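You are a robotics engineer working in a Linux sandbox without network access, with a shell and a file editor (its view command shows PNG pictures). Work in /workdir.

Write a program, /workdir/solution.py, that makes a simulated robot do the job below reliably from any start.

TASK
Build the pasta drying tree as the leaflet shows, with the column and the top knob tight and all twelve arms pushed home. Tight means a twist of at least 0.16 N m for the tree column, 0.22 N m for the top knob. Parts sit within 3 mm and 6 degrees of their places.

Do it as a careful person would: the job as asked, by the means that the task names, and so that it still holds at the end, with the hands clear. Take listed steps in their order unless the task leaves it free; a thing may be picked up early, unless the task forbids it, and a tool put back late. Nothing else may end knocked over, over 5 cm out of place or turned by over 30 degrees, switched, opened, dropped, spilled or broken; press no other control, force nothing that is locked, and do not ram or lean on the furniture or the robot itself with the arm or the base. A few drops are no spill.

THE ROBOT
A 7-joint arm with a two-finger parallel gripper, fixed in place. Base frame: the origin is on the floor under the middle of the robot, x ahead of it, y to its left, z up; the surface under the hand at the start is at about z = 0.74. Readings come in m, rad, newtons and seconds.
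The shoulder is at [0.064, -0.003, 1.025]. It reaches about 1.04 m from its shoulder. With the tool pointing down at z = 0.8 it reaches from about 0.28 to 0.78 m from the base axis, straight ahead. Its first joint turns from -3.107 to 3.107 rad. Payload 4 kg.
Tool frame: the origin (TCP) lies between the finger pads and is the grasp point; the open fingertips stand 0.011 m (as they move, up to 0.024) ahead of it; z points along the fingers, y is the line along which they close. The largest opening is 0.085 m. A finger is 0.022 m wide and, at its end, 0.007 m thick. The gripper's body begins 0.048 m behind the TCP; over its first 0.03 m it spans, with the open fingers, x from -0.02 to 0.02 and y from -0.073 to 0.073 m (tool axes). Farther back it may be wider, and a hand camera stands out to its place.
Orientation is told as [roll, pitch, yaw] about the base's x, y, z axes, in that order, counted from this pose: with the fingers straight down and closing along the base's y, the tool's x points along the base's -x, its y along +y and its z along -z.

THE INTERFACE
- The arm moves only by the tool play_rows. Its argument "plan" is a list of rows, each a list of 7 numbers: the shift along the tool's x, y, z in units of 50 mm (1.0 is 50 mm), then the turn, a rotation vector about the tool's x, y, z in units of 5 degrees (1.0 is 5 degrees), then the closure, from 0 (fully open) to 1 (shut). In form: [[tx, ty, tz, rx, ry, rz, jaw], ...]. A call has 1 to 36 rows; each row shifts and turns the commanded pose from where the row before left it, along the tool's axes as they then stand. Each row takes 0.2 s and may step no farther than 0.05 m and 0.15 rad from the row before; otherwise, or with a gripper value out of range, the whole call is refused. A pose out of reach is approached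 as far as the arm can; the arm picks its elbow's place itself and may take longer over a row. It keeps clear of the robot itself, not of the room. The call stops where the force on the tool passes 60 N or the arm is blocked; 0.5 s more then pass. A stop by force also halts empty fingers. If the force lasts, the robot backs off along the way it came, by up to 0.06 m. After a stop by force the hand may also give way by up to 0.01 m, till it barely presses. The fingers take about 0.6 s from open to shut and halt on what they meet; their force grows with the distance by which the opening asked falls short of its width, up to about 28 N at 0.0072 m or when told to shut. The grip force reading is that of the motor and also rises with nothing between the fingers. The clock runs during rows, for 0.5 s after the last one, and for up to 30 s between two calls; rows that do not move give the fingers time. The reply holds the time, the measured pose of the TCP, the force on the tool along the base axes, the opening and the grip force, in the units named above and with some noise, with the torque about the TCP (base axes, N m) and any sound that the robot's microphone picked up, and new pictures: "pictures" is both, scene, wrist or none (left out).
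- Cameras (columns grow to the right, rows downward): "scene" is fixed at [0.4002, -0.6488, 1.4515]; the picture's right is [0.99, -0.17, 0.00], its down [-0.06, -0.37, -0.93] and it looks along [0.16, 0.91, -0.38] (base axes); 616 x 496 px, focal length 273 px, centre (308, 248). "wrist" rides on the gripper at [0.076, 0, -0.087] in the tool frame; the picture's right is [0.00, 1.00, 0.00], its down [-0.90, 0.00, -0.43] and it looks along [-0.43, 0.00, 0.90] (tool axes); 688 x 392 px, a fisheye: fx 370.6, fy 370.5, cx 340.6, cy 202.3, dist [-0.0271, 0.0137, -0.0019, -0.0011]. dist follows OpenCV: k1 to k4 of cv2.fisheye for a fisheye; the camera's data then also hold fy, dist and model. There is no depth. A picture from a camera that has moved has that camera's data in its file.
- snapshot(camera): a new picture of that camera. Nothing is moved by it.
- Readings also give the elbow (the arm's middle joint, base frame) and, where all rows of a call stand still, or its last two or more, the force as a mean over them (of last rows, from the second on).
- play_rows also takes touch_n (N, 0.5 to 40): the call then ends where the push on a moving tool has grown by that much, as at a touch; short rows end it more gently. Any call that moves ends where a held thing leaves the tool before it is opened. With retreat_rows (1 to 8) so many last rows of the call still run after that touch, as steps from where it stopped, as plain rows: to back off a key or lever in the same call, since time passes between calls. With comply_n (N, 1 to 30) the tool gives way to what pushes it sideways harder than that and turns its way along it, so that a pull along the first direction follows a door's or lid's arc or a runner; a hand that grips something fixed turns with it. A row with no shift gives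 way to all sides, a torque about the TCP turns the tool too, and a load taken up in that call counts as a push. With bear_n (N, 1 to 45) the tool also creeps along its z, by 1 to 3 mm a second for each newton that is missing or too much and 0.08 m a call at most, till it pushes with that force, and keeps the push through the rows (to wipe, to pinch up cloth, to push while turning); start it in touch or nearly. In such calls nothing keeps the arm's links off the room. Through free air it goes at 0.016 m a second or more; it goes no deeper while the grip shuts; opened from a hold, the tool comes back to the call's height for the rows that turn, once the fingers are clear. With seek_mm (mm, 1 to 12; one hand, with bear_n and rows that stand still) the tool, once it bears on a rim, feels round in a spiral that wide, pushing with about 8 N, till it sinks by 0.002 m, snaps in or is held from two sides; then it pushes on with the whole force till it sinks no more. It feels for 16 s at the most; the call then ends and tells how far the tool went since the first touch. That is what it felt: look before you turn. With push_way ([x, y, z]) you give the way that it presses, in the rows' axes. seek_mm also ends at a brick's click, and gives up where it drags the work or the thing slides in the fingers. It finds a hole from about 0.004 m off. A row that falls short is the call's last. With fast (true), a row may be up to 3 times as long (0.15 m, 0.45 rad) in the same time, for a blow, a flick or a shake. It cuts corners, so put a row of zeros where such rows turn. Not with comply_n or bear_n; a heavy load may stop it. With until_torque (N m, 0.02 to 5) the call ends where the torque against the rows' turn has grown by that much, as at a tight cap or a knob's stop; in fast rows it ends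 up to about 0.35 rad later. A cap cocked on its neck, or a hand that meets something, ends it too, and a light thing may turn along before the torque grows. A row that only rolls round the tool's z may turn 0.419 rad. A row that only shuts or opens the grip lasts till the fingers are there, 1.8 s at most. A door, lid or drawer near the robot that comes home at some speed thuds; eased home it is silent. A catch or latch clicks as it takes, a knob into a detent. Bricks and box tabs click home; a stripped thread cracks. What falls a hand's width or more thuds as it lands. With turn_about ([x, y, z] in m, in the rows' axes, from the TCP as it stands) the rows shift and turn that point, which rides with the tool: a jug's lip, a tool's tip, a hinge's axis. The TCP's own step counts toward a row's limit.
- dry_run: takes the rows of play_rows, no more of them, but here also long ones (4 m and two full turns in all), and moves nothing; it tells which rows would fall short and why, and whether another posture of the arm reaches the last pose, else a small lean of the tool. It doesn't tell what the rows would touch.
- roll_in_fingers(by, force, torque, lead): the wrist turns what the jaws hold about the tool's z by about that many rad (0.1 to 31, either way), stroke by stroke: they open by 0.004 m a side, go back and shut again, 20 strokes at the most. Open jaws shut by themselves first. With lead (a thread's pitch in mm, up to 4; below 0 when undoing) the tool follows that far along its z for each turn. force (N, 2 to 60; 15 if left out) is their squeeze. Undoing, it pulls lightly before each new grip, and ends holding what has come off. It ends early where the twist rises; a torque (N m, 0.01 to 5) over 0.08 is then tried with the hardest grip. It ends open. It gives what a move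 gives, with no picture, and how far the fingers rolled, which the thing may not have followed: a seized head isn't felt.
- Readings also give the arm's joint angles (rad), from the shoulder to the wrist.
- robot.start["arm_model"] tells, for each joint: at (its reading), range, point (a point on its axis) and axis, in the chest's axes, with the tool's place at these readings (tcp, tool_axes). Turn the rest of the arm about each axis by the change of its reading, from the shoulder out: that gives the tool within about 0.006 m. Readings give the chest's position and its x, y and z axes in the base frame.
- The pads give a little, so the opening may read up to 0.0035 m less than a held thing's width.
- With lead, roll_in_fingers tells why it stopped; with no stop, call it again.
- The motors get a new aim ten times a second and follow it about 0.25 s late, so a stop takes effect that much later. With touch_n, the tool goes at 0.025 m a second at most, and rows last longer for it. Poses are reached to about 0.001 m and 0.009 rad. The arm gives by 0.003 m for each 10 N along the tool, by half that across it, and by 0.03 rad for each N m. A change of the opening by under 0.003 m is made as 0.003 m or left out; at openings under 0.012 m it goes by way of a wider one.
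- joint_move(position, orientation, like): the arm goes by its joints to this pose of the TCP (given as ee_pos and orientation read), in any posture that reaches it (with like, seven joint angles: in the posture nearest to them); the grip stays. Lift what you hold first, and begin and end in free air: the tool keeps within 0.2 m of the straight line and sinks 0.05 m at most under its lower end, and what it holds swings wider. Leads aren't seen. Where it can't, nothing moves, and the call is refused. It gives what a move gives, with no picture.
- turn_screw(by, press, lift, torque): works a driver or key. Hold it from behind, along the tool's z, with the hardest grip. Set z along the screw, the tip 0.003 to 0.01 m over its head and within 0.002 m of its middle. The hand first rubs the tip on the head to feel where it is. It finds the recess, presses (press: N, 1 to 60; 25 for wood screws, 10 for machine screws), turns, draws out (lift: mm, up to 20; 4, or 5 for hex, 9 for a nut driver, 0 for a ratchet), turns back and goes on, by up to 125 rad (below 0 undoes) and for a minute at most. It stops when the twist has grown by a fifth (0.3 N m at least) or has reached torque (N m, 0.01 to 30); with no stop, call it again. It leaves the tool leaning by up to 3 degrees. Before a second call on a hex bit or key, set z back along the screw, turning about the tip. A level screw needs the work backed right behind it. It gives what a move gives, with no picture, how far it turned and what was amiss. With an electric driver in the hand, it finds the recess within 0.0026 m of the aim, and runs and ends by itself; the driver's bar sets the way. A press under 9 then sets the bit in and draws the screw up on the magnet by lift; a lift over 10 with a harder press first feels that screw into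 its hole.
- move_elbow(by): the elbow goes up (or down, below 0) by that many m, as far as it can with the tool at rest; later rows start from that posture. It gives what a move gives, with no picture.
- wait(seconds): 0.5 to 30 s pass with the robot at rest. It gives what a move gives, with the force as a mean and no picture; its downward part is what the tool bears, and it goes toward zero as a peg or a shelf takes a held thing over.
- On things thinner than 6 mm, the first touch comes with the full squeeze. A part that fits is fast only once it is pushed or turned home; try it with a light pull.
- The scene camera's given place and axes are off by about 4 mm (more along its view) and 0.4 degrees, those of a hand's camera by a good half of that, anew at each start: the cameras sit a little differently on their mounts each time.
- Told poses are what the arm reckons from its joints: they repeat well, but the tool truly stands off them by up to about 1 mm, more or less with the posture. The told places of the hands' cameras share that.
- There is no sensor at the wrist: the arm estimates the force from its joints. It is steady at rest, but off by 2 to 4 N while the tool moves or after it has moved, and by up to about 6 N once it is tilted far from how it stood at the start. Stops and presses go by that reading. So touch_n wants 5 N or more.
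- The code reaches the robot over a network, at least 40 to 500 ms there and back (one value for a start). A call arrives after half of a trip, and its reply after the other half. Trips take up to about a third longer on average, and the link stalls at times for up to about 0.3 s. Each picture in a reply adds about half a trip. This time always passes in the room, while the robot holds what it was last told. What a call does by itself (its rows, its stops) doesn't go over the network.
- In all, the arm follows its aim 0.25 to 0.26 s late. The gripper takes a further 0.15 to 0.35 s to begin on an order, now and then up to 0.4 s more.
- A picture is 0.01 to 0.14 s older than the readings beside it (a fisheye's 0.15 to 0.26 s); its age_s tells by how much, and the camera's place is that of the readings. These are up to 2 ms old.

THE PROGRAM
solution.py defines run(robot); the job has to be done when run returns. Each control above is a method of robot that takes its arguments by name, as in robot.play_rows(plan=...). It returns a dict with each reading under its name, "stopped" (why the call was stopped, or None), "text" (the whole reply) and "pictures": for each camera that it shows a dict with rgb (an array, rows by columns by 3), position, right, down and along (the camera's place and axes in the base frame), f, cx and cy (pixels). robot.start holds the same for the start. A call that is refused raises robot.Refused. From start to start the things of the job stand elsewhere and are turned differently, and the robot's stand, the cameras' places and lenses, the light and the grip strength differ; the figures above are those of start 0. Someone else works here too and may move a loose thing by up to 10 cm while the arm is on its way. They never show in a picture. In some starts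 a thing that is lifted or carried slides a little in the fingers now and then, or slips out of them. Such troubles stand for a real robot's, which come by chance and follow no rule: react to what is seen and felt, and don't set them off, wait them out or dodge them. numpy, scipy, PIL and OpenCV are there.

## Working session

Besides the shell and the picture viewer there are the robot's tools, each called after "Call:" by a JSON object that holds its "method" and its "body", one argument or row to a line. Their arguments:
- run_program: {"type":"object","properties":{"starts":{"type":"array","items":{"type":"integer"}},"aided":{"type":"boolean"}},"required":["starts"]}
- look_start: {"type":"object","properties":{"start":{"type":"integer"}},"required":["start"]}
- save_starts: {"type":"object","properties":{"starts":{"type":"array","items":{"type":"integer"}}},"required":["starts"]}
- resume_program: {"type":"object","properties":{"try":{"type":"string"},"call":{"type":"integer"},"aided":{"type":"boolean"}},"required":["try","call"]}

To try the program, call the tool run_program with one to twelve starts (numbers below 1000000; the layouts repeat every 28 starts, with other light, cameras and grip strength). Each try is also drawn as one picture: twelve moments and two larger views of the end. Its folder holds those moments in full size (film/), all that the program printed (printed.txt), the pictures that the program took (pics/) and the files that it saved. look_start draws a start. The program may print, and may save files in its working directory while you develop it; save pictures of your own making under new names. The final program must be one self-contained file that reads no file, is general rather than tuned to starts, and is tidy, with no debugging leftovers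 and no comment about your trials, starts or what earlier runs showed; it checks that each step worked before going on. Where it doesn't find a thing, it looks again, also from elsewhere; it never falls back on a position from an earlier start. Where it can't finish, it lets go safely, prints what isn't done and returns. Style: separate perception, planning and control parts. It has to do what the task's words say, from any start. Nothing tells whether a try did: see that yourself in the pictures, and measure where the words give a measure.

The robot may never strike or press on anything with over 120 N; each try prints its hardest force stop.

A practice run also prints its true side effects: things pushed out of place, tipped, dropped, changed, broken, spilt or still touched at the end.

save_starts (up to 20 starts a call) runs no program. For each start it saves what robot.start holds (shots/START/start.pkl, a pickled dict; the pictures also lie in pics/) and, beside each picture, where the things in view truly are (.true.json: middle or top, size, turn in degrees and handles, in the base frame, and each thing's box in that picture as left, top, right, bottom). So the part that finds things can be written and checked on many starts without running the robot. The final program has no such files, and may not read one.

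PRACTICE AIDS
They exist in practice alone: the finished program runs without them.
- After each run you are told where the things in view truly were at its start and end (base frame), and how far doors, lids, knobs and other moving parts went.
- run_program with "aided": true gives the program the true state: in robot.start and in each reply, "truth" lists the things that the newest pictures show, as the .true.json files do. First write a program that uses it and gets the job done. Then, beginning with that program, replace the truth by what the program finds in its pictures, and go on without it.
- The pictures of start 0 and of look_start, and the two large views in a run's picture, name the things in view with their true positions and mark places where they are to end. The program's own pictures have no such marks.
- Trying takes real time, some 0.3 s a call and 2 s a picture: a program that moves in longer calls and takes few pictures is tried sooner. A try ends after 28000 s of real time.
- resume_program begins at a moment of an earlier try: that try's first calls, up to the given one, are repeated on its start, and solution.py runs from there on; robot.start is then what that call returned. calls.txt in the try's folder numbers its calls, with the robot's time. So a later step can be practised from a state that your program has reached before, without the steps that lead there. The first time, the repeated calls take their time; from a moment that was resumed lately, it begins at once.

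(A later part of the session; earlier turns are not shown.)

```bash
cd /workdir; cat src/00*.py src/10*.py src/40*.py
```

```text
"""Builds the pasta drying tree of the leaflet.

Order of the leaflet: column on the marble base; three times a hub and a spacer, each hub
turned 30 degrees further anticlockwise; the top knob; four arms per hub, from the bottom up.

Parts of this file: dimensions, geometry, perception, planning, control, the job.
All lengths are in metres, angles in radians, and places in the robot's base frame.
"""
import contextlib
import copy
import functools
import itertools
from dataclasses import dataclass, field, replace

import cv2
import numpy as np
from scipy import ndimage
from scipy.spatial.transform import Rotation

# ======================================================================================
# Dimensions
# ======================================================================================


@dataclass(frozen=True)
class Kind:
    """A kind of part. All are round about their own z axis, which starts at their foot."""
    name: str
    colour: str
    profile: tuple          # (height, radius) along the outline of the coloured portion
    blocks: tuple           # (from, to, radius) of the cylinders that enclose the whole part
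    grip_width: float = 0.0
    reversible: bool = False
    slope: float = 0.0      # how its axis rises when it lies on its side

    @property
    def length(self):
        return self.blocks[-1][1]

    @property
    def radius(self):
        return max(block[2] for block in self.blocks)


BASE = Kind("base", "white", ((0.021, 0.085), (0.024, 0.082)), ((0, 0.024, 0.085), (0.024, 0.038, 0.005)))
COLUMN = Kind("column", "wood",
              ((0, 0.026), (0.008, 0.026), (0.022, 0.015), (0.108, 0.015), (0.116, 0.02), (0.12, 0.02)),
              ((0, 0.02, 0.026), (0.02, 0.11, 0.015), (0.11, 0.12, 0.02), (0.12, 0.28, 0.004)), 0.030, False, -0.06)
ROD = Kind("rod", "usable", ((0, 0.004), (0.16, 0.004)), ((0, 0.16, 0.004),), 0.008)
HUB = Kind("hub", "brown", ((0, 0.028), (0.028, 0.028)), ((0, 0.028, 0.028),), 0.056, True)
SPACER = Kind("spacer", "wood", ((0, 0.014), (0.02, 0.014)), ((0, 0.02, 0.014),), 0.028, True)
KNOB = Kind("knob", "green",
            ((0, 0.012), (0.008, 0.012), (0.012, 0.0154), (0.018, 0.0175), (0.024, 0.0175), (0.030, 0.0154),
             (0.035, 0.011), (0.039, 0.003)), ((0, 0.039, 0.018),), 0.034, False, 0.29)
ARM = Kind("arm", "wood", ((0, 0.0045), (0.0015, 0.006), (0.1585, 0.006), (0.16, 0.0045)),
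           ((0, 0.16, 0.006),), 0.012, True)

KIT = {COLUMN: 1, HUB: 3, SPACER: 3, KNOB: 1, ARM: 12}

TABLE_Z = 0.74
BASE_HEIGHT, SHOULDER_HEIGHT = 0.024, 0.12
HOLE_RADIUS, HOLE_BOTTOM = 0.0066, 0.0095
KNOB_CENTRE, THREAD_PITCH = 0.021, 0.00125
FREE_DROP = 0.0085          # how far the column and the knob go over their screws before the threads meet
PROTRUSION = 0.0022         # how far an arm may be seen to stand out and still count as home
HUB_STAGGER, ARM_DROOP = np.radians(30), np.radians(3.5)
COLUMN_TORQUE, KNOB_TORQUE = 0.16, 0.22
RACK_LENGTH, RACK_WIDTH, RACK_HEIGHT, RACK_FLOOR, RAIL_OFFSET = 0.26, 0.12, 0.022, 0.006, 0.052
LEAFLET_WIDTH, LEAFLET_HEIGHT, LEAFLET_LEAN = 0.42, 0.30, 0.33

MAX_OPENING, PAD_WIDTH, PAD_CENTRE, SET_DOWN_GAP = 0.0853, 0.022, 0.018, 0.005
CAMERA_PLACE = np.array([0.076, 0.0, -0.087])
CAMERA_REACH = np.radians(52.5)     # how far off the tool's z the hand camera sees, past the fingers

UP = np.array([0.0, 0.0, 1.0])
TOOL_DOWN = np.diag([-1.0, 1.0, -1.0])
FELL_SHORT = "it fell short"


class Trouble(Exception):
    """A step did not work; the message says what was seen or felt."""


class NoWay(Trouble):
    """A pose cannot be reached."""


class Lost(Trouble):
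    """A thing is not where it was last seen."""


class BadGrip(Trouble):
    """The part in the hand cannot be fitted as it is held."""


# ======================================================================================
# Geometry
# ======================================================================================

def unit(v):
    v = np.asarray(v, float)
    return v / np.maximum(np.linalg.norm(v, axis=-1, keepdims=True), 1e-12)


def dot(a, b):
    return np.sum(a * b, axis=-1)


def ramp(x, low, high):
    """0 up to low and 1 from high on; high may be the smaller one."""
    return np.clip((x - low) / (high - low), 0, 1)


def wrap(angle, period=2 * np.pi):
    return (np.asarray(angle) + period / 2) % period - period / 2


def heading(angle):
    """Level unit vector(s) at this angle from the x axis."""
    angle = np.asarray(angle, float)
    return np.stack([np.cos(angle), np.sin(angle), np.zeros_like(angle)], -1)


def bearing(v):
    return np.arctan2(v[..., 1], v[..., 0])


def at_height(point, z):
    return np.array([point[0], point[1], z], float)


def level_distance(a, b):
    return np.hypot(a[..., 0] - b[..., 0], a[..., 1] - b[..., 1])


def about(axis, angle):
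    """Rotation matrix, or stack of them, about the coordinate axis 0, 1 or 2."""
    angle = np.asarray(angle, float)
    i, j = (axis + 1) % 3, (axis + 2) % 3
    m = np.zeros(angle.shape + (3, 3))
    m[..., axis, axis] = 1.0
    m[..., i, i] = m[..., j, j] = np.cos(angle)
    m[..., j, i] = np.sin(angle)
    m[..., i, j] = -np.sin(angle)
    return m


def turn_matrix(rotvec):
    return Rotation.from_rotvec(rotvec).as_matrix()


def turn_vector(matrix):
    return Rotation.from_matrix(matrix).as_rotvec()


def axes_along(direction):
    """Axes whose z is this direction and whose y is level."""
    return about(2, bearing(direction)) @ about(1, np.arccos(np.clip(unit(direction)[2], -1, 1)))


def tool_axes(camera_side, lean=0.0):
    """Axes of the downward tool with the hand camera towards the bearing camera_side.

    A positive lean moves the wrist to the camera's side.
    """
    return about(2, camera_side) @ about(1, lean) @ about(0, np.pi)


@dataclass
class Pose:
    """A place and axes (columns); both may be stacks."""
    p: np.ndarray
    R: np.ndarray

    def __matmul__(self, other):
        return Pose(self.p + (self.R @ other.p[..., None])[..., 0], self.R @ other.R)

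    def __getitem__(self, index):
        return Pose(self.p[index], self.R[index])

    def inverse(self):
        back = np.swapaxes(self.R, -1, -2)
        return Pose(-(back @ self.p[..., None])[..., 0], back)

    @property
    def axis(self):
        return self.R[..., 2]

    def world(self, local):
        return self.p + np.asarray(local) @ self.R.T

    def local(self, point):
        return (np.asarray(point) - self.p) @ self.R

    def shifted(self, by):
        return Pose(self.p + by, self.R)

    def advanced(self, distance):
        """Shifted along its own z."""
        return self.shifted(distance * self.axis)

    def turned(self, centre, rotvec):
        m = turn_matrix(rotvec)
        return Pose(centre + m @ (self.p - centre), m @ self.R)

    def towards(self, other, fraction):
        step = turn_vector(other.R @ self.R.T)
        return Pose(self.p + fraction * (other.p - self.p), turn_matrix(fraction * step) @ self.R)

    def gap(self, other):
        return (float(np.linalg.norm(other.p - self.p)),
                float(np.linalg.norm(turn_vector(other.R @ self.R.T))))


def upright(place, yaw=0.0):
    return Pose(np.asarray(place, float), about(2, yaw))


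def spin(angle):
    """The pure turn(s) about z."""
    return Pose(np.zeros(np.shape(angle) + (3,)), about(2, angle))


def stack(poses):
    return Pose(np.array([s.p for s in poses]), np.array([s.R for s in poses]))


def holding(local, point, R):
    """The pose with axes R that brings its point local to point."""
    return Pose(np.asarray(point) - R @ np.asarray(local), R)


def cylinder_distance(local, low, high, radius):
    radial = np.hypot(local[..., 0], local[..., 1]) - radius
    axial = np.abs(local[..., 2] - (low + high) / 2) - (high - low) / 2
    return np.hypot(np.maximum(radial, 0), np.maximum(axial, 0)) + np.minimum(np.maximum(radial, axial), 0)


@dataclass(eq=False)
class Part:
    """A part with the pose of its foot; support is the share of its outline that was seen."""
    kind: Kind
    pose: Pose
    support: float = 0.0

    @property
    def middle(self):
        return self.pose.advanced(self.kind.length / 2).p

    @property
    def standing(self):
        return self.pose.axis[2] > 0.9

    @property
    def plumb(self):
        return self.pose.axis[2] > 0.9999

    def reversed(self):
        return self.pose @ Pose(self.kind.length * UP, about(0, np.pi))

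    def core(self):
        """Points along the axis of the coloured portion."""
        return self.pose.world(np.outer(np.linspace(0.1, 0.9, 7) * self.kind.profile[-1][0], UP))

    def distance(self, pts):
        local = self.pose.local(pts)
        return np.min([cylinder_distance(local, *block) for block in self.kind.blocks], axis=0)

    def hulls(self):
        """Sets of points whose convex hulls enclose the part."""
        round_ = heading(np.linspace(0, 2 * np.pi, 12, endpoint=False))
        return [self.pose.world(np.vstack([(radius + 0.003) * round_ + z * UP for z in np.linspace(low, high, 4)]))
                for low, high, radius in self.kind.blocks]

    def spheres(self):
        """Rows of (x, y, z, radius) that enclose the part."""
        rows = []
        for low, high, radius in self.kind.blocks:
            inset = min(radius, high - low) / 2
            heights = np.linspace(low + inset, high - inset, int((high - low) / max(radius, 0.008) / 1.5) + 1)
            rows += [(*self.pose.advanced(z).p, radius) for z in heights]
        return np.array(rows)


def lying(kind, ground, yaw):
    """A part on its side, with the middle of its coloured portion over this point of the ground."""
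    heights, radii = np.array(kind.profile).T
    centre = heights[-1] / 2
    rise = np.max(radii * np.cos(kind.slope) - (heights - centre) * np.sin(kind.slope))
    return Part(kind, holding(centre * UP, ground + rise * UP, axes_along(heading(yaw) + np.tan(kind.slope) * UP)))


def stacked(parts):
    """One part with the outline of these parts, which stand one on the other."""
    foot = parts[0].pose.p
    profile = [(z + part.pose.p[2] - foot[2], radius) for part in parts for z, radius in part.kind.profile]
    profile = tuple((z + 1e-5 * i, radius) for i, (z, radius) in enumerate(profile))
    return Part(Kind("tree", "timber", profile, ((0, profile[-1][0], HUB.radius),)), upright(foot))


def stack_height(level):
    """The height of the foot of a hub; for level 3 that of the knob."""
    return TABLE_Z + BASE_HEIGHT + SHOULDER_HEIGHT + level * (HUB.length + SPACER.length)


def hole_poses(hub_pose):
    """The poses of level arms that are fully in the four holes of a hub."""
    ways = heading(bearing(hub_pose.R[:, 0]) + np.arange(4) * np.pi / 2)
    return [Pose(hub_pose.advanced(HUB.length / 2).p + HOLE_BOTTOM * way, axes_along(way)) for way in ways]


def hanging(hole, swing=0.0):
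    """An arm in the hole with this pose; it droops in its socket, and may be swung aside."""
    mouth = hole.advanced(HUB.radius - HOLE_BOTTOM).p
    return Part(ARM, hole.turned(mouth, ARM_DROOP * np.cross(UP, hole.axis) + swing * UP))


@dataclass(eq=False)
class Box:
    pose: Pose
    half: np.ndarray

    def distance(self, pts):
        d = np.abs(self.pose.local(pts)) - self.half
        return np.linalg.norm(np.maximum(d, 0), axis=-1) + np.minimum(d.max(-1), 0)

    def hulls(self):
        return [self.pose.world(self.half * list(itertools.product(np.linspace(-1, 1, 5), repeat=3)))]

    def covers(self, pts, margin=0.0):
        """Whether the points lie over or under this upright box, widened by the margin."""
        return np.all(np.abs(self.pose.local(pts)[..., :2]) < self.half[:2] + margin, axis=-1)


@dataclass(eq=False)
class Wall:
    """Everything behind a plane."""
    point: np.ndarray
    normal: np.ndarray

    def distance(self, pts):
        return (pts - self.point) @ self.normal


def fingertip_reach(opening):
    """How far the fingertips stand ahead of the TCP; the fingers swing on 57.5 mm links."""
    return float(np.sqrt(0.0575 ** 2 - (opening / 2 - 0.0057) ** 2)) - 0.033


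# ======================================================================================
# Planning: kinematics, clearances, paths
# ======================================================================================

def finger_spheres(opening):
    """Rows of (x, y, z, radius) in the tool frame that fill the two finger pads."""
    tip, inner = fingertip_reach(opening), opening / 2
    one = [(x, inner + 0.0035, tip - s, 0.0035)
           for s in (0.0035, 0.010, 0.017, 0.024, 0.031) for x in (-0.0078, 0.0, 0.0078)]
    one += [(x, inner + 0.008, tip - s, 0.005) for s in (0.020, 0.030) for x in (-0.005, 0.005)]
    return np.array(one + [(x, -y, z, r) for x, y, z, r in one])


def body_spheres(opening):
    """The same for the finger links, the gripper's body, the cameras and the wrist."""
    tip, inner = fingertip_reach(opening), opening / 2
    one = [(x, inner + 0.008, tip - 0.045, 0.009) for x in (-0.011, 0.011)]
    one += [(x, inner + 0.023, tip - 0.051, 0.009) for x in (-0.006, 0.006)]
    one += [(0, 0.027, -0.066, 0.02), (0, 0.044 + inner / 4, -0.066, 0.02), (0.06, 0.025, -0.14, 0.025)]
    middle = [(0, 0, -0.068, 0.02), (-0.044, 0, -0.088, 0.016), (-0.044, 0, -0.106, 0.016),
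              (0.080, 0, -0.094, 0.024), (0.05, 0, -0.11, 0.014), (0, 0, -0.31, 0.055)]
    middle += [(0, 0, -z, 0.04) for z in (0.115, 0.145, 0.18, 0.22, 0.26)]
    return np.array(one + [(x, -y, z, r) for x, y, z, r in one] + middle)


def hand_spheres(opening):
    return np.vstack([finger_spheres(opening), body_spheres(opening)])


def carried(poses, spheres):
    return poses.p[..., None, :] + spheres[:, :3] @ np.swapaxes(poses.R, -1, -2)


def clearance(pts, radii, obstacles):
    """For each set of spheres the smallest gap to the obstacles; gaps over 5 cm are not told apart."""
    gap = np.full(len(pts), 0.05)
    centres = pts.mean(1)
    spans = (np.linalg.norm(pts - centres[:, None], axis=-1) + radii).max(1)
    for shape in obstacles:
        near = shape.distance(centres) - spans < gap
        if near.any():
            gap[near] = np.minimum(gap[near], (shape.distance(pts[near]) - radii).min(-1))
    return gap


class Kinematics:
    """The arm with its elbow up: a posture is joints 1, 2, 4, 5, 6 and 7."""

    LOW = np.array([-2.9, -0.6, 0.16, -2.4, 0.35, -2.95])
    HIGH = np.array([2.9, 1.7, 2.47, 2.4, 2.0, 2.95])
    LINK_RADIUS, ELBOW_PLAY = 0.055, 0.04

    def __init__(self, start):
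        model = start["arm_model"]
        point = np.array(model["point"])
        chest, axes = np.array(start["chest position"]), np.array(start["chest axes"])
        self.shoulder = chest + np.array([point[0, 0], point[0, 1], point[1, 2]]) @ axes
        self.upper = np.linalg.norm(point[3] - point[1])
        self.fore = np.linalg.norm(point[5] - point[3])
        self.hand = np.linalg.norm(np.array(model["tcp"]) - point[5])

    def inverse(self, poses):
        d = poses.p - self.hand * poses.R[..., 2] - self.shoulder
        out = np.hypot(d[..., 0], d[..., 1])
        bend = (out ** 2 + d[..., 2] ** 2 - self.upper ** 2 - self.fore ** 2) / (2 * self.upper * self.fore)
        q1, q4 = bearing(d), np.arccos(np.clip(bend, -1, 1))
        q2 = np.arctan2(out, d[..., 2]) - np.arctan2(self.fore * np.sin(q4), self.upper + self.fore * np.cos(q4))
        m = np.swapaxes(about(2, q1) @ about(1, q2 + q4), -1, -2) @ poses.R @ about(2, np.pi)
        q5 = -np.arctan2(m[..., 1, 2], m[..., 0, 2])
        q6 = np.arccos(np.clip(m[..., 2, 2], -1, 1))
        q7 = -np.arctan2(m[..., 2, 1], -m[..., 2, 0])
        return np.stack([q1, q2, q4, q5, q6, q7], -1)

    def forward(self, q):
        """Elbow, wrist and tool pose."""
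        upper = about(2, q[..., 0]) @ about(1, q[..., 1])
        fore = upper @ about(1, q[..., 2])
        R = fore @ about(2, -q[..., 3]) @ about(1, q[..., 4]) @ about(2, np.pi - q[..., 5])
        elbow = self.shoulder + self.upper * upper[..., 2]
        wrist = elbow + self.fore * fore[..., 2]
        return elbow, wrist, Pose(wrist + self.hand * R[..., 2], R)

    def margin(self, q):
        """How far the posture is from the nearest end of a joint's working range."""
        return np.minimum(q - self.LOW, self.HIGH - q).min(-1)

    def link_clearance(self, q, obstacles):
        elbow, wrist, _ = self.forward(q)
        fore, upper = np.arange(6) / 6, np.array([0.15, 0.3, 0.45])
        pts = [elbow + t * (wrist - elbow) for t in fore] + [elbow + t * (self.shoulder - elbow) for t in upper]
        return clearance(np.stack(pts, -2), self.LINK_RADIUS + self.ELBOW_PLAY * (1 - np.r_[fore, upper]), obstacles)

    def gaps(self, q, spheres, obstacles):
        """The least room between the arm with these spheres on its tool, the obstacles and itself."""
        elbow, _, poses = self.forward(q)
        pts, upper = carried(poses, spheres), (elbow - self.shoulder)[:, None]
        along = np.clip(dot(pts - self.shoulder, upper) / self.upper ** 2, 0, 1)
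        own = np.linalg.norm(pts - self.shoulder - along[..., None] * upper, axis=-1) - spheres[:, 3] - self.LINK_RADIUS
        return np.min([own.min(1), clearance(pts, spheres[:, 3], obstacles), self.link_clearance(q, obstacles)], 0)

    def bearing_of(self, point):
        return bearing(np.asarray(point) - self.shoulder)

    def range_of(self, point):
        return level_distance(point, self.shoulder)


class RoadMap:
    """Finds a path between two postures that is straight in joint space from corner to corner."""

    MARGINS = ((0.02, 0.2), (0.008, 0.04))      # the room wanted, and how fast it has to grow from the ends
    EFFORT = np.array([1.6, 1.6, 1.2, 1.0, 1.0, 1.0])
    MAX_CHECKS = 500

    def __init__(self, kinematics, q_from, q_to, spheres, obstacles):
        self.kin, self.spheres, self.obstacles = kinematics, spheres, obstacles
        self.nodes = np.array([q_from, q_to])
        self.end_gaps = self.kin.gaps(self.nodes, spheres, obstacles)
        self.end_places = carried(self.kin.forward(self.nodes)[2], spheres[::8])
        self.edges = {}

    def legs(self):
        """Dense stacks of tool poses from corner to corner, or None."""
        chain = [0, 1]
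        if not self.clear(0, 1, 0):
            self.nodes = np.vstack([self.nodes, self.candidates()])
            chain = self.search(0) or self.search(1)
        return chain and [self.kin.forward(self.between(a, b, 0.01))[2] for a, b in zip(chain, chain[1:])]

    def candidates(self):
        """Postures beside both ends, and ones above the direct way that are drawn in or upright."""
        ends, found = self.nodes[:2], []
        poses = self.kin.forward(ends)[2]
        for way, distance in itertools.product(itertools.product((-1, 0, 1), (-1, 0, 1), (-1, 0)), (0.04, 0.11)):
            for rise in (0, distance):
                found.append(self.postures(poses.shifted(distance * poses.R @ unit(way) + rise * UP), ends))
        line = np.linspace(*ends, 5)
        poses = self.kin.forward(line)[2]
        righting = turn_matrix(unit(np.cross(poses.axis, -UP)) * np.arccos(np.clip(-poses.axis[:, 2:], -1, 1)))
        for rise, inward, R in itertools.product(
                (0.03, 0.08, 0.15, 0.23, 0.32, 0.42), (0.0, 0.08, 0.17, 0.28, -0.08), (poses.R, righting @ poses.R)):
            found.append(self.postures(Pose(poses.p + rise * UP - inward * heading(line[:, 0]), R), line))
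        q = np.vstack(found)
        q = np.vstack([q, q + np.random.default_rng(0).normal(0, (0.25, 0.15, 0.15, 0.3, 0.3, 0.8), q.shape)])
        return q[self.kin.margin(q) >= 0]

    def postures(self, poses, like):
        q = self.kin.inverse(poses)
        q[:, 5] = np.clip(like[:, 5] + wrap(q[:, 5] - like[:, 5]), self.kin.LOW[5], self.kin.HIGH[5])
        return q

    def free(self, q):
        """For each of the margins, which of the postures keep it."""
        places = carried(self.kin.forward(q)[2], self.spheres[::8])
        travel = np.linalg.norm(places[:, None] - self.end_places, axis=-1).mean(-1)
        gaps = self.kin.gaps(q, self.spheres, self.obstacles)
        return [gaps >= np.minimum(room, (self.end_gaps - 0.001 + growth * travel).min(1))
                for room, growth in self.MARGINS]

    def between(self, a, b, step):
        one, other = self.nodes[[a, b]]
        return np.linspace(one, other, int(np.abs(other - one).max() / step) + 2)

    def clear(self, a, b, tier):
        edge = min(a, b), max(a, b)
        if edge not in self.edges:
            self.edges[edge] = [free.all() for free in self.free(self.between(a, b, 0.035))]
        return self.edges[edge][tier]

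    def search(self, tier):
        """Grows a tree of nodes from each end, short detours first, until the two meet."""
        cost = np.linalg.norm((self.nodes[:, None] - self.nodes) * self.EFFORT, axis=-1)
        free, trees = self.free(self.nodes)[tier], ({0: None}, {1: None})
        order = [node for node in np.argsort(cost[0] + cost[1]) if free[node] and node > 1]
        limit = len(self.edges) + self.MAX_CHECKS
        for node in [1] + order[:30] + order[::7] + order:
            for end, tree in enumerate(trees):
                if node not in tree:
                    near = sorted(tree, key=lambda other: cost[node, other])[:2] + [end]
                    tree.update(itertools.islice(((node, other) for other in near if self.clear(node, other, tier)), 1))
            if node in trees[0] and node in trees[1]:
                return self.shortened(self.branch(trees[0], node)[::-1] + self.branch(trees[1], node)[1:], tier)
            if len(self.edges) > limit:
                break
        return None

    @staticmethod
    def branch(tree, node):
        chain = [node]
        while tree[chain[-1]] is not None:
            chain.append(tree[chain[-1]])
        return chain

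    def shortened(self, chain, tier):
        kept = chain[:1]
        while kept[-1] != chain[-1]:
            kept.append(next(node for node in chain[::-1] if self.clear(kept[-1], node, tier)))
        return kept
```

```bash
cd /workdir; cat src/50*.py
```

```text
# ======================================================================================
# Planning: grasps
# ======================================================================================

def grasp(kind, lean, out, level, camera_high=False):
    """The tool's pose in a part's frame, with the wrist leaning from the part's z towards its x.

    The middle of the fingertips stands at x = out and z = level.
    """
    axes = tool_axes(0.0, lean) @ about(2, np.pi * camera_high)
    return holding(fingertip_reach(kind.grip_width) * UP, (out, 0, level), axes)


def arm_grasps():
    """Grasps across an arm; the best are near its middle and let the hand camera see its tip."""
    for tilt, level, bite, high in itertools.product(
            (-0.6, -0.45, -0.3, -0.2, -0.1, 0.0, 0.15, 0.3, 0.45, 0.6), (0.08, 0.095, 0.11, 0.125, 0.145),
            (0.0045, 0.009), (True, False)):
        pose = grasp(ARM, np.pi / 2 + tilt, PAD_WIDTH / 2 * abs(np.sin(tilt)) - bite, level, high)
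        to_tip = pose.inverse().p - CAMERA_PLACE
        blind = not 0 < np.arctan2(-to_tip[0], to_tip[2]) < CAMERA_REACH
        yield pose, 0.8 * abs(tilt + 0.2) + 4 * (level - 0.08) + 0.5 * blind + 0.1 * (not high) + 0.05 * (bite < 0.005)


def column_grasps():
    for lean, level in itertools.product((0.7, 0.85, 1.05, 1.3), (0.055, 0.07)):
        yield grasp(COLUMN, lean, -0.009, level), 0.3 * abs(lean - 0.85) + 3 * abs(level - 0.07)


def knob_grasps():
    for lean, high in itertools.product((0.0, 0.25, 0.5, 0.8, 1.1), (False, True)):
        level = KNOB_CENTRE - 0.012 * np.cos(lean) + 0.003 * np.sin(lean)
        yield grasp(KNOB, lean, -0.008 * np.sin(lean), level, high), 0.5 * lean + 0.05 * high


def ring_grasps(kind):
    """Grasps of a hub or spacer; leaning ones keep the gripper's body off the rod."""
    for lean, depth, high in itertools.product((0.0, 0.35, 0.65, 0.8, 0.95), (0.009, 0.004), (False, True)):
        pose = grasp(kind, lean, -depth * np.sin(lean), 0.004 + PAD_WIDTH / 2 * np.sin(lean), high)
        yield pose, 0.5 * abs(lean - 0.8) + 0.1 * (depth < 0.005) + 0.3 * high


@functools.cache
def grasp_choices(kind):
    """A stack of grasps for this kind of part, and how much each is disliked."""
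    makers = {ARM: arm_grasps, COLUMN: column_grasps, KNOB: knob_grasps}
    poses, costs = zip(*(makers[kind]() if kind in makers else ring_grasps(kind)))
    grasps, body = stack(poses), body_spheres(kind.grip_width)
    free = clearance(carried(grasps, body), body[:, 3], [Part(kind, upright(np.zeros(3)))]) > 0.002
    return grasps[free], np.array(costs)[free]


def open_width(kind, swivel=0.0):
    """The opening with which the fingers come up to a part, which may lie askew between them."""
    return kind.grip_width + (0.014 if kind is ARM else 0.022) + 0.03 * abs(swivel)


def swivelled(tools, angle):
    """The tool poses turned about the vertical through the shut fingertips."""
    turn, tip = about(2, angle), fingertip_reach(ARM.grip_width) * tools.axis
    return Pose(tools.p + tip - tip @ turn.T, turn @ tools.R)


def turned_frames(pose, rolls):
    """The pose turned about its z: all round if it stands, else by the rolls from x up."""
    if abs(pose.axis[2]) > 0.7:
        return pose @ spin(np.radians(np.arange(0, 360, 15)))
    return Pose(pose.p, axes_along(pose.axis)) @ spin(np.pi + np.array(rolls))


@dataclass
class Target:
    """A place for a part: its pose there, and the straight way in as the shift back out."""
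    pose: Pose
    way_out: np.ndarray
    keyed: bool = False     # only quarter turns about its z are alike


@dataclass
class Pick:
    part: Part
    frame: Pose             # the part's pose once it is held, turned or reversed so that the grasp applies
    grasp: Pose
    opening: float
    score: float

    @property
    def tool(self):
        return self.frame @ self.grasp

    def spun(self, turn):
        """The same pick with the part's frame turned about its z."""
        return replace(self, frame=self.frame @ spin(turn), grasp=spin(-turn) @ self.grasp)


@dataclass
class Held:
    """A part in the hand, with the tool's pose in its frame."""
    kind: Kind
    grasp: Pose

    def part(self, tool):
        return Part(self.kind, tool @ self.grasp.inverse())

    def spheres(self):
        return self.part(upright(np.zeros(3))).spheres()


class GraspPlanner:
    """Rates tool poses: an ease of 1 is comfortable, one of 0 or less is not possible."""

    BACK_OFF, LIFT, RETREAT, GOOD_PICK = 0.08, 0.06, 0.05, 1.3
    PICK_ROLLS = (0, -0.1, 0.1, -0.2, 0.2, -0.4, 0.4)
    PLACE_ROLLS = (0, -0.25, 0.25, -0.5, 0.5, -0.8, 0.8)
    SWIVELS = (-0.3, 0.3, -0.6, 0.6)

    def __init__(self, kinematics, scene):
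        self.kin, self.scene = kinematics, scene

    def ease(self, stations, without=()):
        """The least ease over the stations, which are pairs of a stack of poses and an opening."""
        shape = stations[0][0].p.shape[:-1]
        flat = [Pose(poses.p.reshape(-1, 3), np.broadcast_to(poses.R, shape + (3, 3)).reshape(-1, 3, 3))
                for poses, _ in stations]
        postures = [self.kin.inverse(poses) for poses in flat]
        ease = np.minimum(1, np.min([self.kin.margin(q) for q in postures], 0) / 0.25)
        ease[np.ptp([q[:, 5] for q in postures], axis=0) > np.pi] = -1
        grounds, uprights = self.scene.grounds(), self.scene.uprights(*without)
        for poses, q, (_, opening) in zip(flat, postures, stations):
            alive = np.flatnonzero(ease > 0)
            if len(alive):
                fingers = finger_spheres(opening)
                pts = carried(poses[alive], fingers)
                ease[alive] = np.min([
                    ease[alive],
                    (clearance(pts, fingers[:, 3], grounds) - 0.0005) / 0.001,
                    (clearance(pts, fingers[:, 3], uprights) - 0.001) / 0.005,
                    (self.kin.gaps(q[alive], body_spheres(opening), grounds + uprights) - 0.003) / 0.012], 0)
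        return ease.reshape(shape)

    def pick_ease(self, part, poses, swivel=0.0):
        wide, shut = open_width(part.kind, swivel), part.kind.grip_width
        return self.ease([(poses, shut), (poses, wide), (poses.advanced(-0.03), wide),
                          (poses.advanced(-self.BACK_OFF), wide), (poses.shifted(self.LIFT * UP), shut)], [part])

    def place_ease(self, kind, target, poses):
        wide, shut = open_width(kind), kind.grip_width
        ease = self.ease([(poses, wide), (poses.shifted(target.way_out), shut),
                          (poses.shifted(target.way_out / 2), shut), (poses.advanced(-self.RETREAT), wide)])
        spheres = Part(kind, target.pose.shifted(target.way_out)).spheres()
        room = clearance(spheres[None, :, :3], spheres[:, 3], self.scene.fixtures())[0]
        return np.minimum(ease, (room - 0.003) / 0.02)

    def placing_table(self, kind, targets, among=slice(None)):
        """For each grasp the ease of the best target; a keyed part may turn out to have any yaw."""
        grasps, best = grasp_choices(kind)[0][among], []
        for target in targets:
            ease = self.place_ease(kind, target, turned_frames(target.pose, self.PLACE_ROLLS)[None] @ grasps[:, None])
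            best.append(ease.reshape(len(ease), 4, -1).max(1).min(1) if target.keyed else ease.max(1))
        return np.max(best, 0)

    @staticmethod
    def pick_frames(part, rolls):
        """All the poses of a loose part that are alike."""
        ends = [part.pose] + ([part.reversed()] if part.kind.reversible and not part.standing else [])
        return stack([frame for end in ends for frame in turned_frames(end, rolls)])

    def best_pick(self, part, placing, posture):
        """The best pick of the part, given the ease of placing it with each grasp; or None.

        An arm that cannot be taken as it lies is taken askew, so that the closing fingers swivel it.
        """
        if placing.max() <= 0:
            return None
        pick = self.swivelling_pick(part, placing, posture, 0.0)
        if pick or part.kind is not ARM:
            return pick
        picks = [self.swivelling_pick(part, placing, posture, swivel) for swivel in self.SWIVELS]
        return max(filter(None, picks), key=lambda pick: pick.score, default=None)

    def swivelling_pick(self, part, placing, posture, swivel):
        useful = np.flatnonzero(placing > 0)
        grasps, costs = (values[useful, None] for values in grasp_choices(part.kind))
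        straight = self.pick_frames(part, self.PICK_ROLLS)[None] @ grasps
        poses = swivelled(straight, swivel)
        ease, later, roll = self.pick_ease(part, poses, swivel), placing[useful, None], self.kin.inverse(poses)[..., 5]
        for angle in (swivel / 2, swivel) if swivel else ():
            ease[self.room(part, swivelled(straight, angle) @ grasps.inverse()) < 0] = -1
        score = np.minimum(ease, later) + 0.3 * (ease + later) - costs - 1.5 * abs(swivel)
        score -= 0.01 * np.abs(roll - posture[5]) + 0.5 * np.abs(poses.R[..., 2, 1])
        best = np.unravel_index(np.argmax(np.where(ease > 0, score, -np.inf)), score.shape)
        if ease[best] <= 0:
            return None
        hold = grasps[best[0], 0]
        return Pick(part, poses[best] @ hold.inverse(), hold, open_width(part.kind, swivel), float(score[best]))

    def room(self, part, frames):
        """How much room the loose part would have in these poses."""
        spheres = Part(part.kind, upright(np.zeros(3))).spheres()
        pts = carried(frames, spheres).reshape(-1, len(spheres), 3) + 0.002 * UP
        room = clearance(pts, spheres[:, 3], self.scene.obstacles(part)[1:] + [self.scene.near_edge()])
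        return room.reshape(frames.p.shape[:-1])

    def any_pick(self, part):
        """The best pick of the part, whatever is to be done with it; or None."""
        return self.best_pick(part, np.ones(len(grasp_choices(part.kind)[1])), np.zeros(6))

    def cornered(self, part):
        """Whether the part could not be picked up even if all other loose parts were gone."""
        return GraspPlanner(self.kin, replace(self.scene, loose=[])).any_pick(part) is None

    def next_pick(self, kind, placing, posture):
        """The pick to do next: an easy one of a part that was seen well; the tree's surroundings first."""
        def appeal(part):
            from_tree = level_distance(part.middle, self.scene.base.middle)
            return 2 * min(self.scene.trust(part), 0.6) - 3 * min(from_tree, 0.36) - 3 * self.covered(part)

        best, best_merit = None, -np.inf
        for part in sorted(self.scene.of_kind(kind), key=appeal, reverse=True):
            if appeal(part) + self.GOOD_PICK <= best_merit:
                break
            pick = self.best_pick(part, placing, posture)
            if pick and (merit := appeal(part) + min(pick.score, self.GOOD_PICK)) > best_merit:
                best, best_merit = pick, merit
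        return best

    def covered(self, part):
        """Whether another loose part lies across this one."""
        spheres = part.spheres()
        others = [other for other in self.scene.loose if other is not part and other.middle[2] > part.middle[2]]
        return clearance(spheres[None, :, :3] + 0.012 * UP, spheres[:, 3], others)[0] < -0.003

    def placings(self, held, targets, posture):
        """Pairs of a target and the pose in which the held part can be brought there, best first."""
        options = []
        for target in targets:
            quarters = target.pose @ spin(np.arange(4) * np.pi / 2)
            frames = quarters if target.keyed else turned_frames(target.pose, self.PLACE_ROLLS)
            poses = frames @ held.grasp
            ease = self.place_ease(held.kind, target, poses)
            score = ease - 0.02 * np.abs(self.kin.inverse(poses)[:, 5] - posture[5]) - 0.6 * (1 + poses.axis[:, 2])
            options += [(score[i], target, frames[i]) for i in np.flatnonzero(ease > 0)]
        return [option[1:] for option in sorted(options, key=lambda option: -option[0])]

    def mounted_grip(self, part, grasps, costs, posture, turn=0.0):
        """The best frame and grasp for taking hold of a mounted part and turning it by this angle."""
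        frames, holds = turned_frames(part.pose, self.PLACE_ROLLS)[None], grasps[:, None]
        stations = [((frames @ spin(angle) @ holds).advanced(back), open_width(part.kind))
                    for angle in {0.0, turn / 2, turn} for back in (0, -self.RETREAT)]
        ease, poses = self.ease(stations, [part]), frames @ holds
        score = ease - 0.03 * np.abs(self.kin.inverse(poses)[..., 5] - posture[5]) - np.array(costs)[:, None]
        score -= 0.0 if part.standing else 0.5 * np.abs(self.PLACE_ROLLS)
        hold, frame = np.unravel_index(np.argmax(np.where(ease > 0, score, -np.inf)), ease.shape)
        if ease[hold, frame] <= 0:
            raise NoWay(f"there is no room to take hold of the {part.kind.name}")
        return frames[0, frame], grasps[hold]

    def free_places(self, kind, near, on_side=False):
        """Targets a little above the bare table for putting a part aside, the nearest to a point first."""
        table, options = self.scene.table, []
        grid = np.meshgrid(*(np.arange(0.06 - h, h - 0.05, 0.03) for h in table.half[:2]), [SET_DOWN_GAP])
        spots = table.pose.world(np.stack(grid, -1).reshape(-1, 3))
        spots = spots[np.abs(self.kin.range_of(spots) - 0.5) < 0.2]
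        obstacles = self.scene.uprights() + self.scene.racks + [self.scene.near_edge()]
        rests = [Part(kind, upright(np.zeros(3)))]
        if on_side or kind is ARM:
            rests = [lying(kind, np.zeros(3), yaw) for yaw in np.arange(8) * np.pi / 4]
        for rest in rests:
            spheres = rest.spheres()
            pts = spots[:, None] + spheres[:, :3]
            room = np.minimum(clearance(pts, spheres[:, 3], obstacles), self.scene.base.distance(pts).min(1) - 0.1)
            options += [(level_distance(spot, near) - 12 * gap, Target(rest.pose.shifted(spot), self.LIFT * UP))
                        for spot, gap in zip(spots[room > 0.015], room[room > 0.015])]
        options.sort(key=lambda option: option[0])
        return [target for _, target in options[:30:3] + options[30::max(1, len(options) // 20)]]

    def best_viewpoints(self, poses, costs, spheres, posture):
        """Those of the poses at which there is room for the hand with these spheres, best first."""
        q = self.kin.inverse(poses)
        gaps = self.kin.gaps(q, spheres, self.scene.obstacles())
        ease = np.minimum(self.kin.margin(q) / 0.15, (gaps - 0.012) / 0.02)
        order = np.argsort(costs - np.minimum(ease, 1) + 0.03 * np.abs(q[:, 5] - posture[5]))
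        return [poses[i] for i in order if ease[i] > 0]

    def first_hub_yaw(self):
        """The yaw of the bottom hub at which the hardest of the twelve arms is easiest to fit."""
        costs = grasp_choices(ARM)[1]
        among = np.flatnonzero(costs < 1.3)[::2]

        def quality(hole):
            ease = self.placing_table(ARM, [hole_target(hole)], among)
            return np.max(np.where(ease > 0, ease - costs[among], -3))

        def merit(yaw):
            seats = [upright(self.scene.on_axis(stack_height(i)), yaw + i * HUB_STAGGER) for i in range(3)]
            qualities = [quality(hole) for seat in seats for hole in hole_poses(seat)]
            return min(qualities) + np.mean(qualities)

        return max(np.radians(np.arange(0, 90, 10)), key=merit)


@dataclass
class Push:
    """The fingertips meet a part at this point and go on this way by the length."""
    point: np.ndarray
    way: np.ndarray
    length: float

    def outcome(self, part, share=1.0):
        return replace(part, pose=part.pose.shifted(share * self.length * self.way))


class ShovePlanner:
    """Plans how the shut fingers push a part over the ground, out of a corner or into reach."""

    RUN_UP, LIFT = 0.007, 0.05

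    def __init__(self, planner, part):
        self.planner, self.part = planner, part
        marks = np.arange(-0.006, 0.0061, 0.001)
        nudges = np.array(list(itertools.product(marks, marks, [0.0])))
        room = np.minimum(planner.room(part, stack([part.pose.shifted(nudge) for nudge in nudges])), 0)
        best = np.argmax(room - 0.2 * np.linalg.norm(nudges, axis=1))
        self.nudge, self.least_room = nudges[best], room[best] - 0.001

    def pushes(self):
        """Pushes on the side of the part and, if it lies, longer ones on its ends."""
        part, kind = self.part, self.part.kind
        for eighth in range(0, 8, 1 if part.standing else 2):
            way = heading(bearing(part.pose.R[:, 0 if part.standing else 2]) + eighth * np.pi / 4)
            on_end = not part.standing and eighth % 4 == 0
            reach = kind.length / 2 * part.pose.axis * (1 - eighth / 2) if on_end else kind.radius * way
            for length in (0.03, 0.06, 0.09, 0.12, 0.16, 0.21)[:None if on_end else 3]:
                yield Push(part.middle - reach, way, length)

    def passable(self, push):
        """Whether the part gets no deeper into anything; nudge takes it out of what it leans on."""
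        poses = stack([push.outcome(self.part, share).pose.shifted(self.nudge) for share in np.linspace(0.1, 1, 10)])
        return self.planner.room(self.part, poses).min() > self.least_room

    def worth(self, push):
        """How easy the part is to pick up afterwards, less the length of the push."""
        scene, moved = self.planner.scene, push.outcome(self.part)
        after = replace(scene, loose=[part for part in scene.loose if part is not self.part])
        pick = GraspPlanner(self.planner.kin, after).any_pick(moved)
        return (min(pick.score, 0.8) if pick else -3 * self.planner.kin.range_of(moved.middle)) - 2 * push.length

    def touching(self, push):
        """Tool poses in which the shut fingertips touch the part, and their costs; flat and centred is best."""
        part, point, way, poses, costs = self.part, push.point, push.way, [], []
        fingers, side = finger_spheres(0.0), np.cross(UP, way)
        ground = part.pose.p[2] if part.standing else max(TABLE_Z, point[2] - part.kind.radius)
        for lean, eighth, quarter in itertools.product((0.0, 0.25, 0.5, 0.8, 1.1), range(2, 7), range(4)):
            R = tool_axes(bearing(way) + eighth * np.pi / 4, lean) @ about(2, quarter * np.pi / 2)
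            pts = fingers[:, :3] @ R.T
            tip = pts[pts[:, 2] < pts[:, 2].min() + 0.006]
            place = at_height(point - ((tip @ way).max() + 0.0035) * way, ground + 0.006 - tip[:, 2].min())
            left, right = (tip @ side).max() + 0.001, (tip @ side).min() - 0.001
            poses += [Pose(place - aside * side, R) for aside in ((left + right) / 2, left, right)]
            costs += [0.1 * lean + 0.8 * (eighth % 2) + edge for edge in (0.0, 0.4, 0.4)]
        return stack(poses), np.array(costs)

    def plan(self):
        """The best push, and the tool's poses above its start, at its start, at the touch and at its end."""
        for push in sorted(filter(self.passable, self.pushes()), key=self.worth, reverse=True):
            onward = np.outer([self.RUN_UP + 0.003, *[push.length / 4] * 4, -0.004], push.way)
            steps = np.cumsum([self.LIFT * UP - self.RUN_UP * push.way, -self.LIFT * UP, *onward, self.LIFT * UP], 0)
            poses, costs = self.touching(push)
            ease = self.planner.ease([(poses.shifted(self.nudge + step), 0.0) for step in steps], [self.part])
            if ease.max() > 0:
                best = poses[np.argmax(np.where(ease > 0, ease - costs, -np.inf))]
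                return push, [best.shifted(step) for step in steps[[0, 1, 2, 6]]]
        raise Lost(f"the {self.part.kind.name} lies where it can neither be picked up nor pushed away")


def hole_target(hole):
    return Target(hole, 0.03 * hole.axis)


def aimed_at(point, side, slant, distance, down, across=0.0):
    """The tool pose whose camera sees the point from this side, so far off the vertical and from so far.

    The line of sight lies by the angles down and across off the tool's z.
    """
    ray = about(1, -down) @ about(0, -across) @ UP
    lean = np.arccos(min(np.cos(slant) / np.cos(across), 0.9999)) - down
    return holding(CAMERA_PLACE + distance * ray, point, tool_axes(side - bearing(-tool_axes(0.0, lean) @ ray), lean))


def search_offsets(first, second, count):
    """Shifts by whole multiples of two steps, from the middle outwards."""
    cells = sorted(itertools.product(range(-3, 4), repeat=2), key=lambda cell: (np.hypot(cell[0], 1.2 * cell[1]), cell))
    return [a * first + b * second for a, b in cells[:count]]
```

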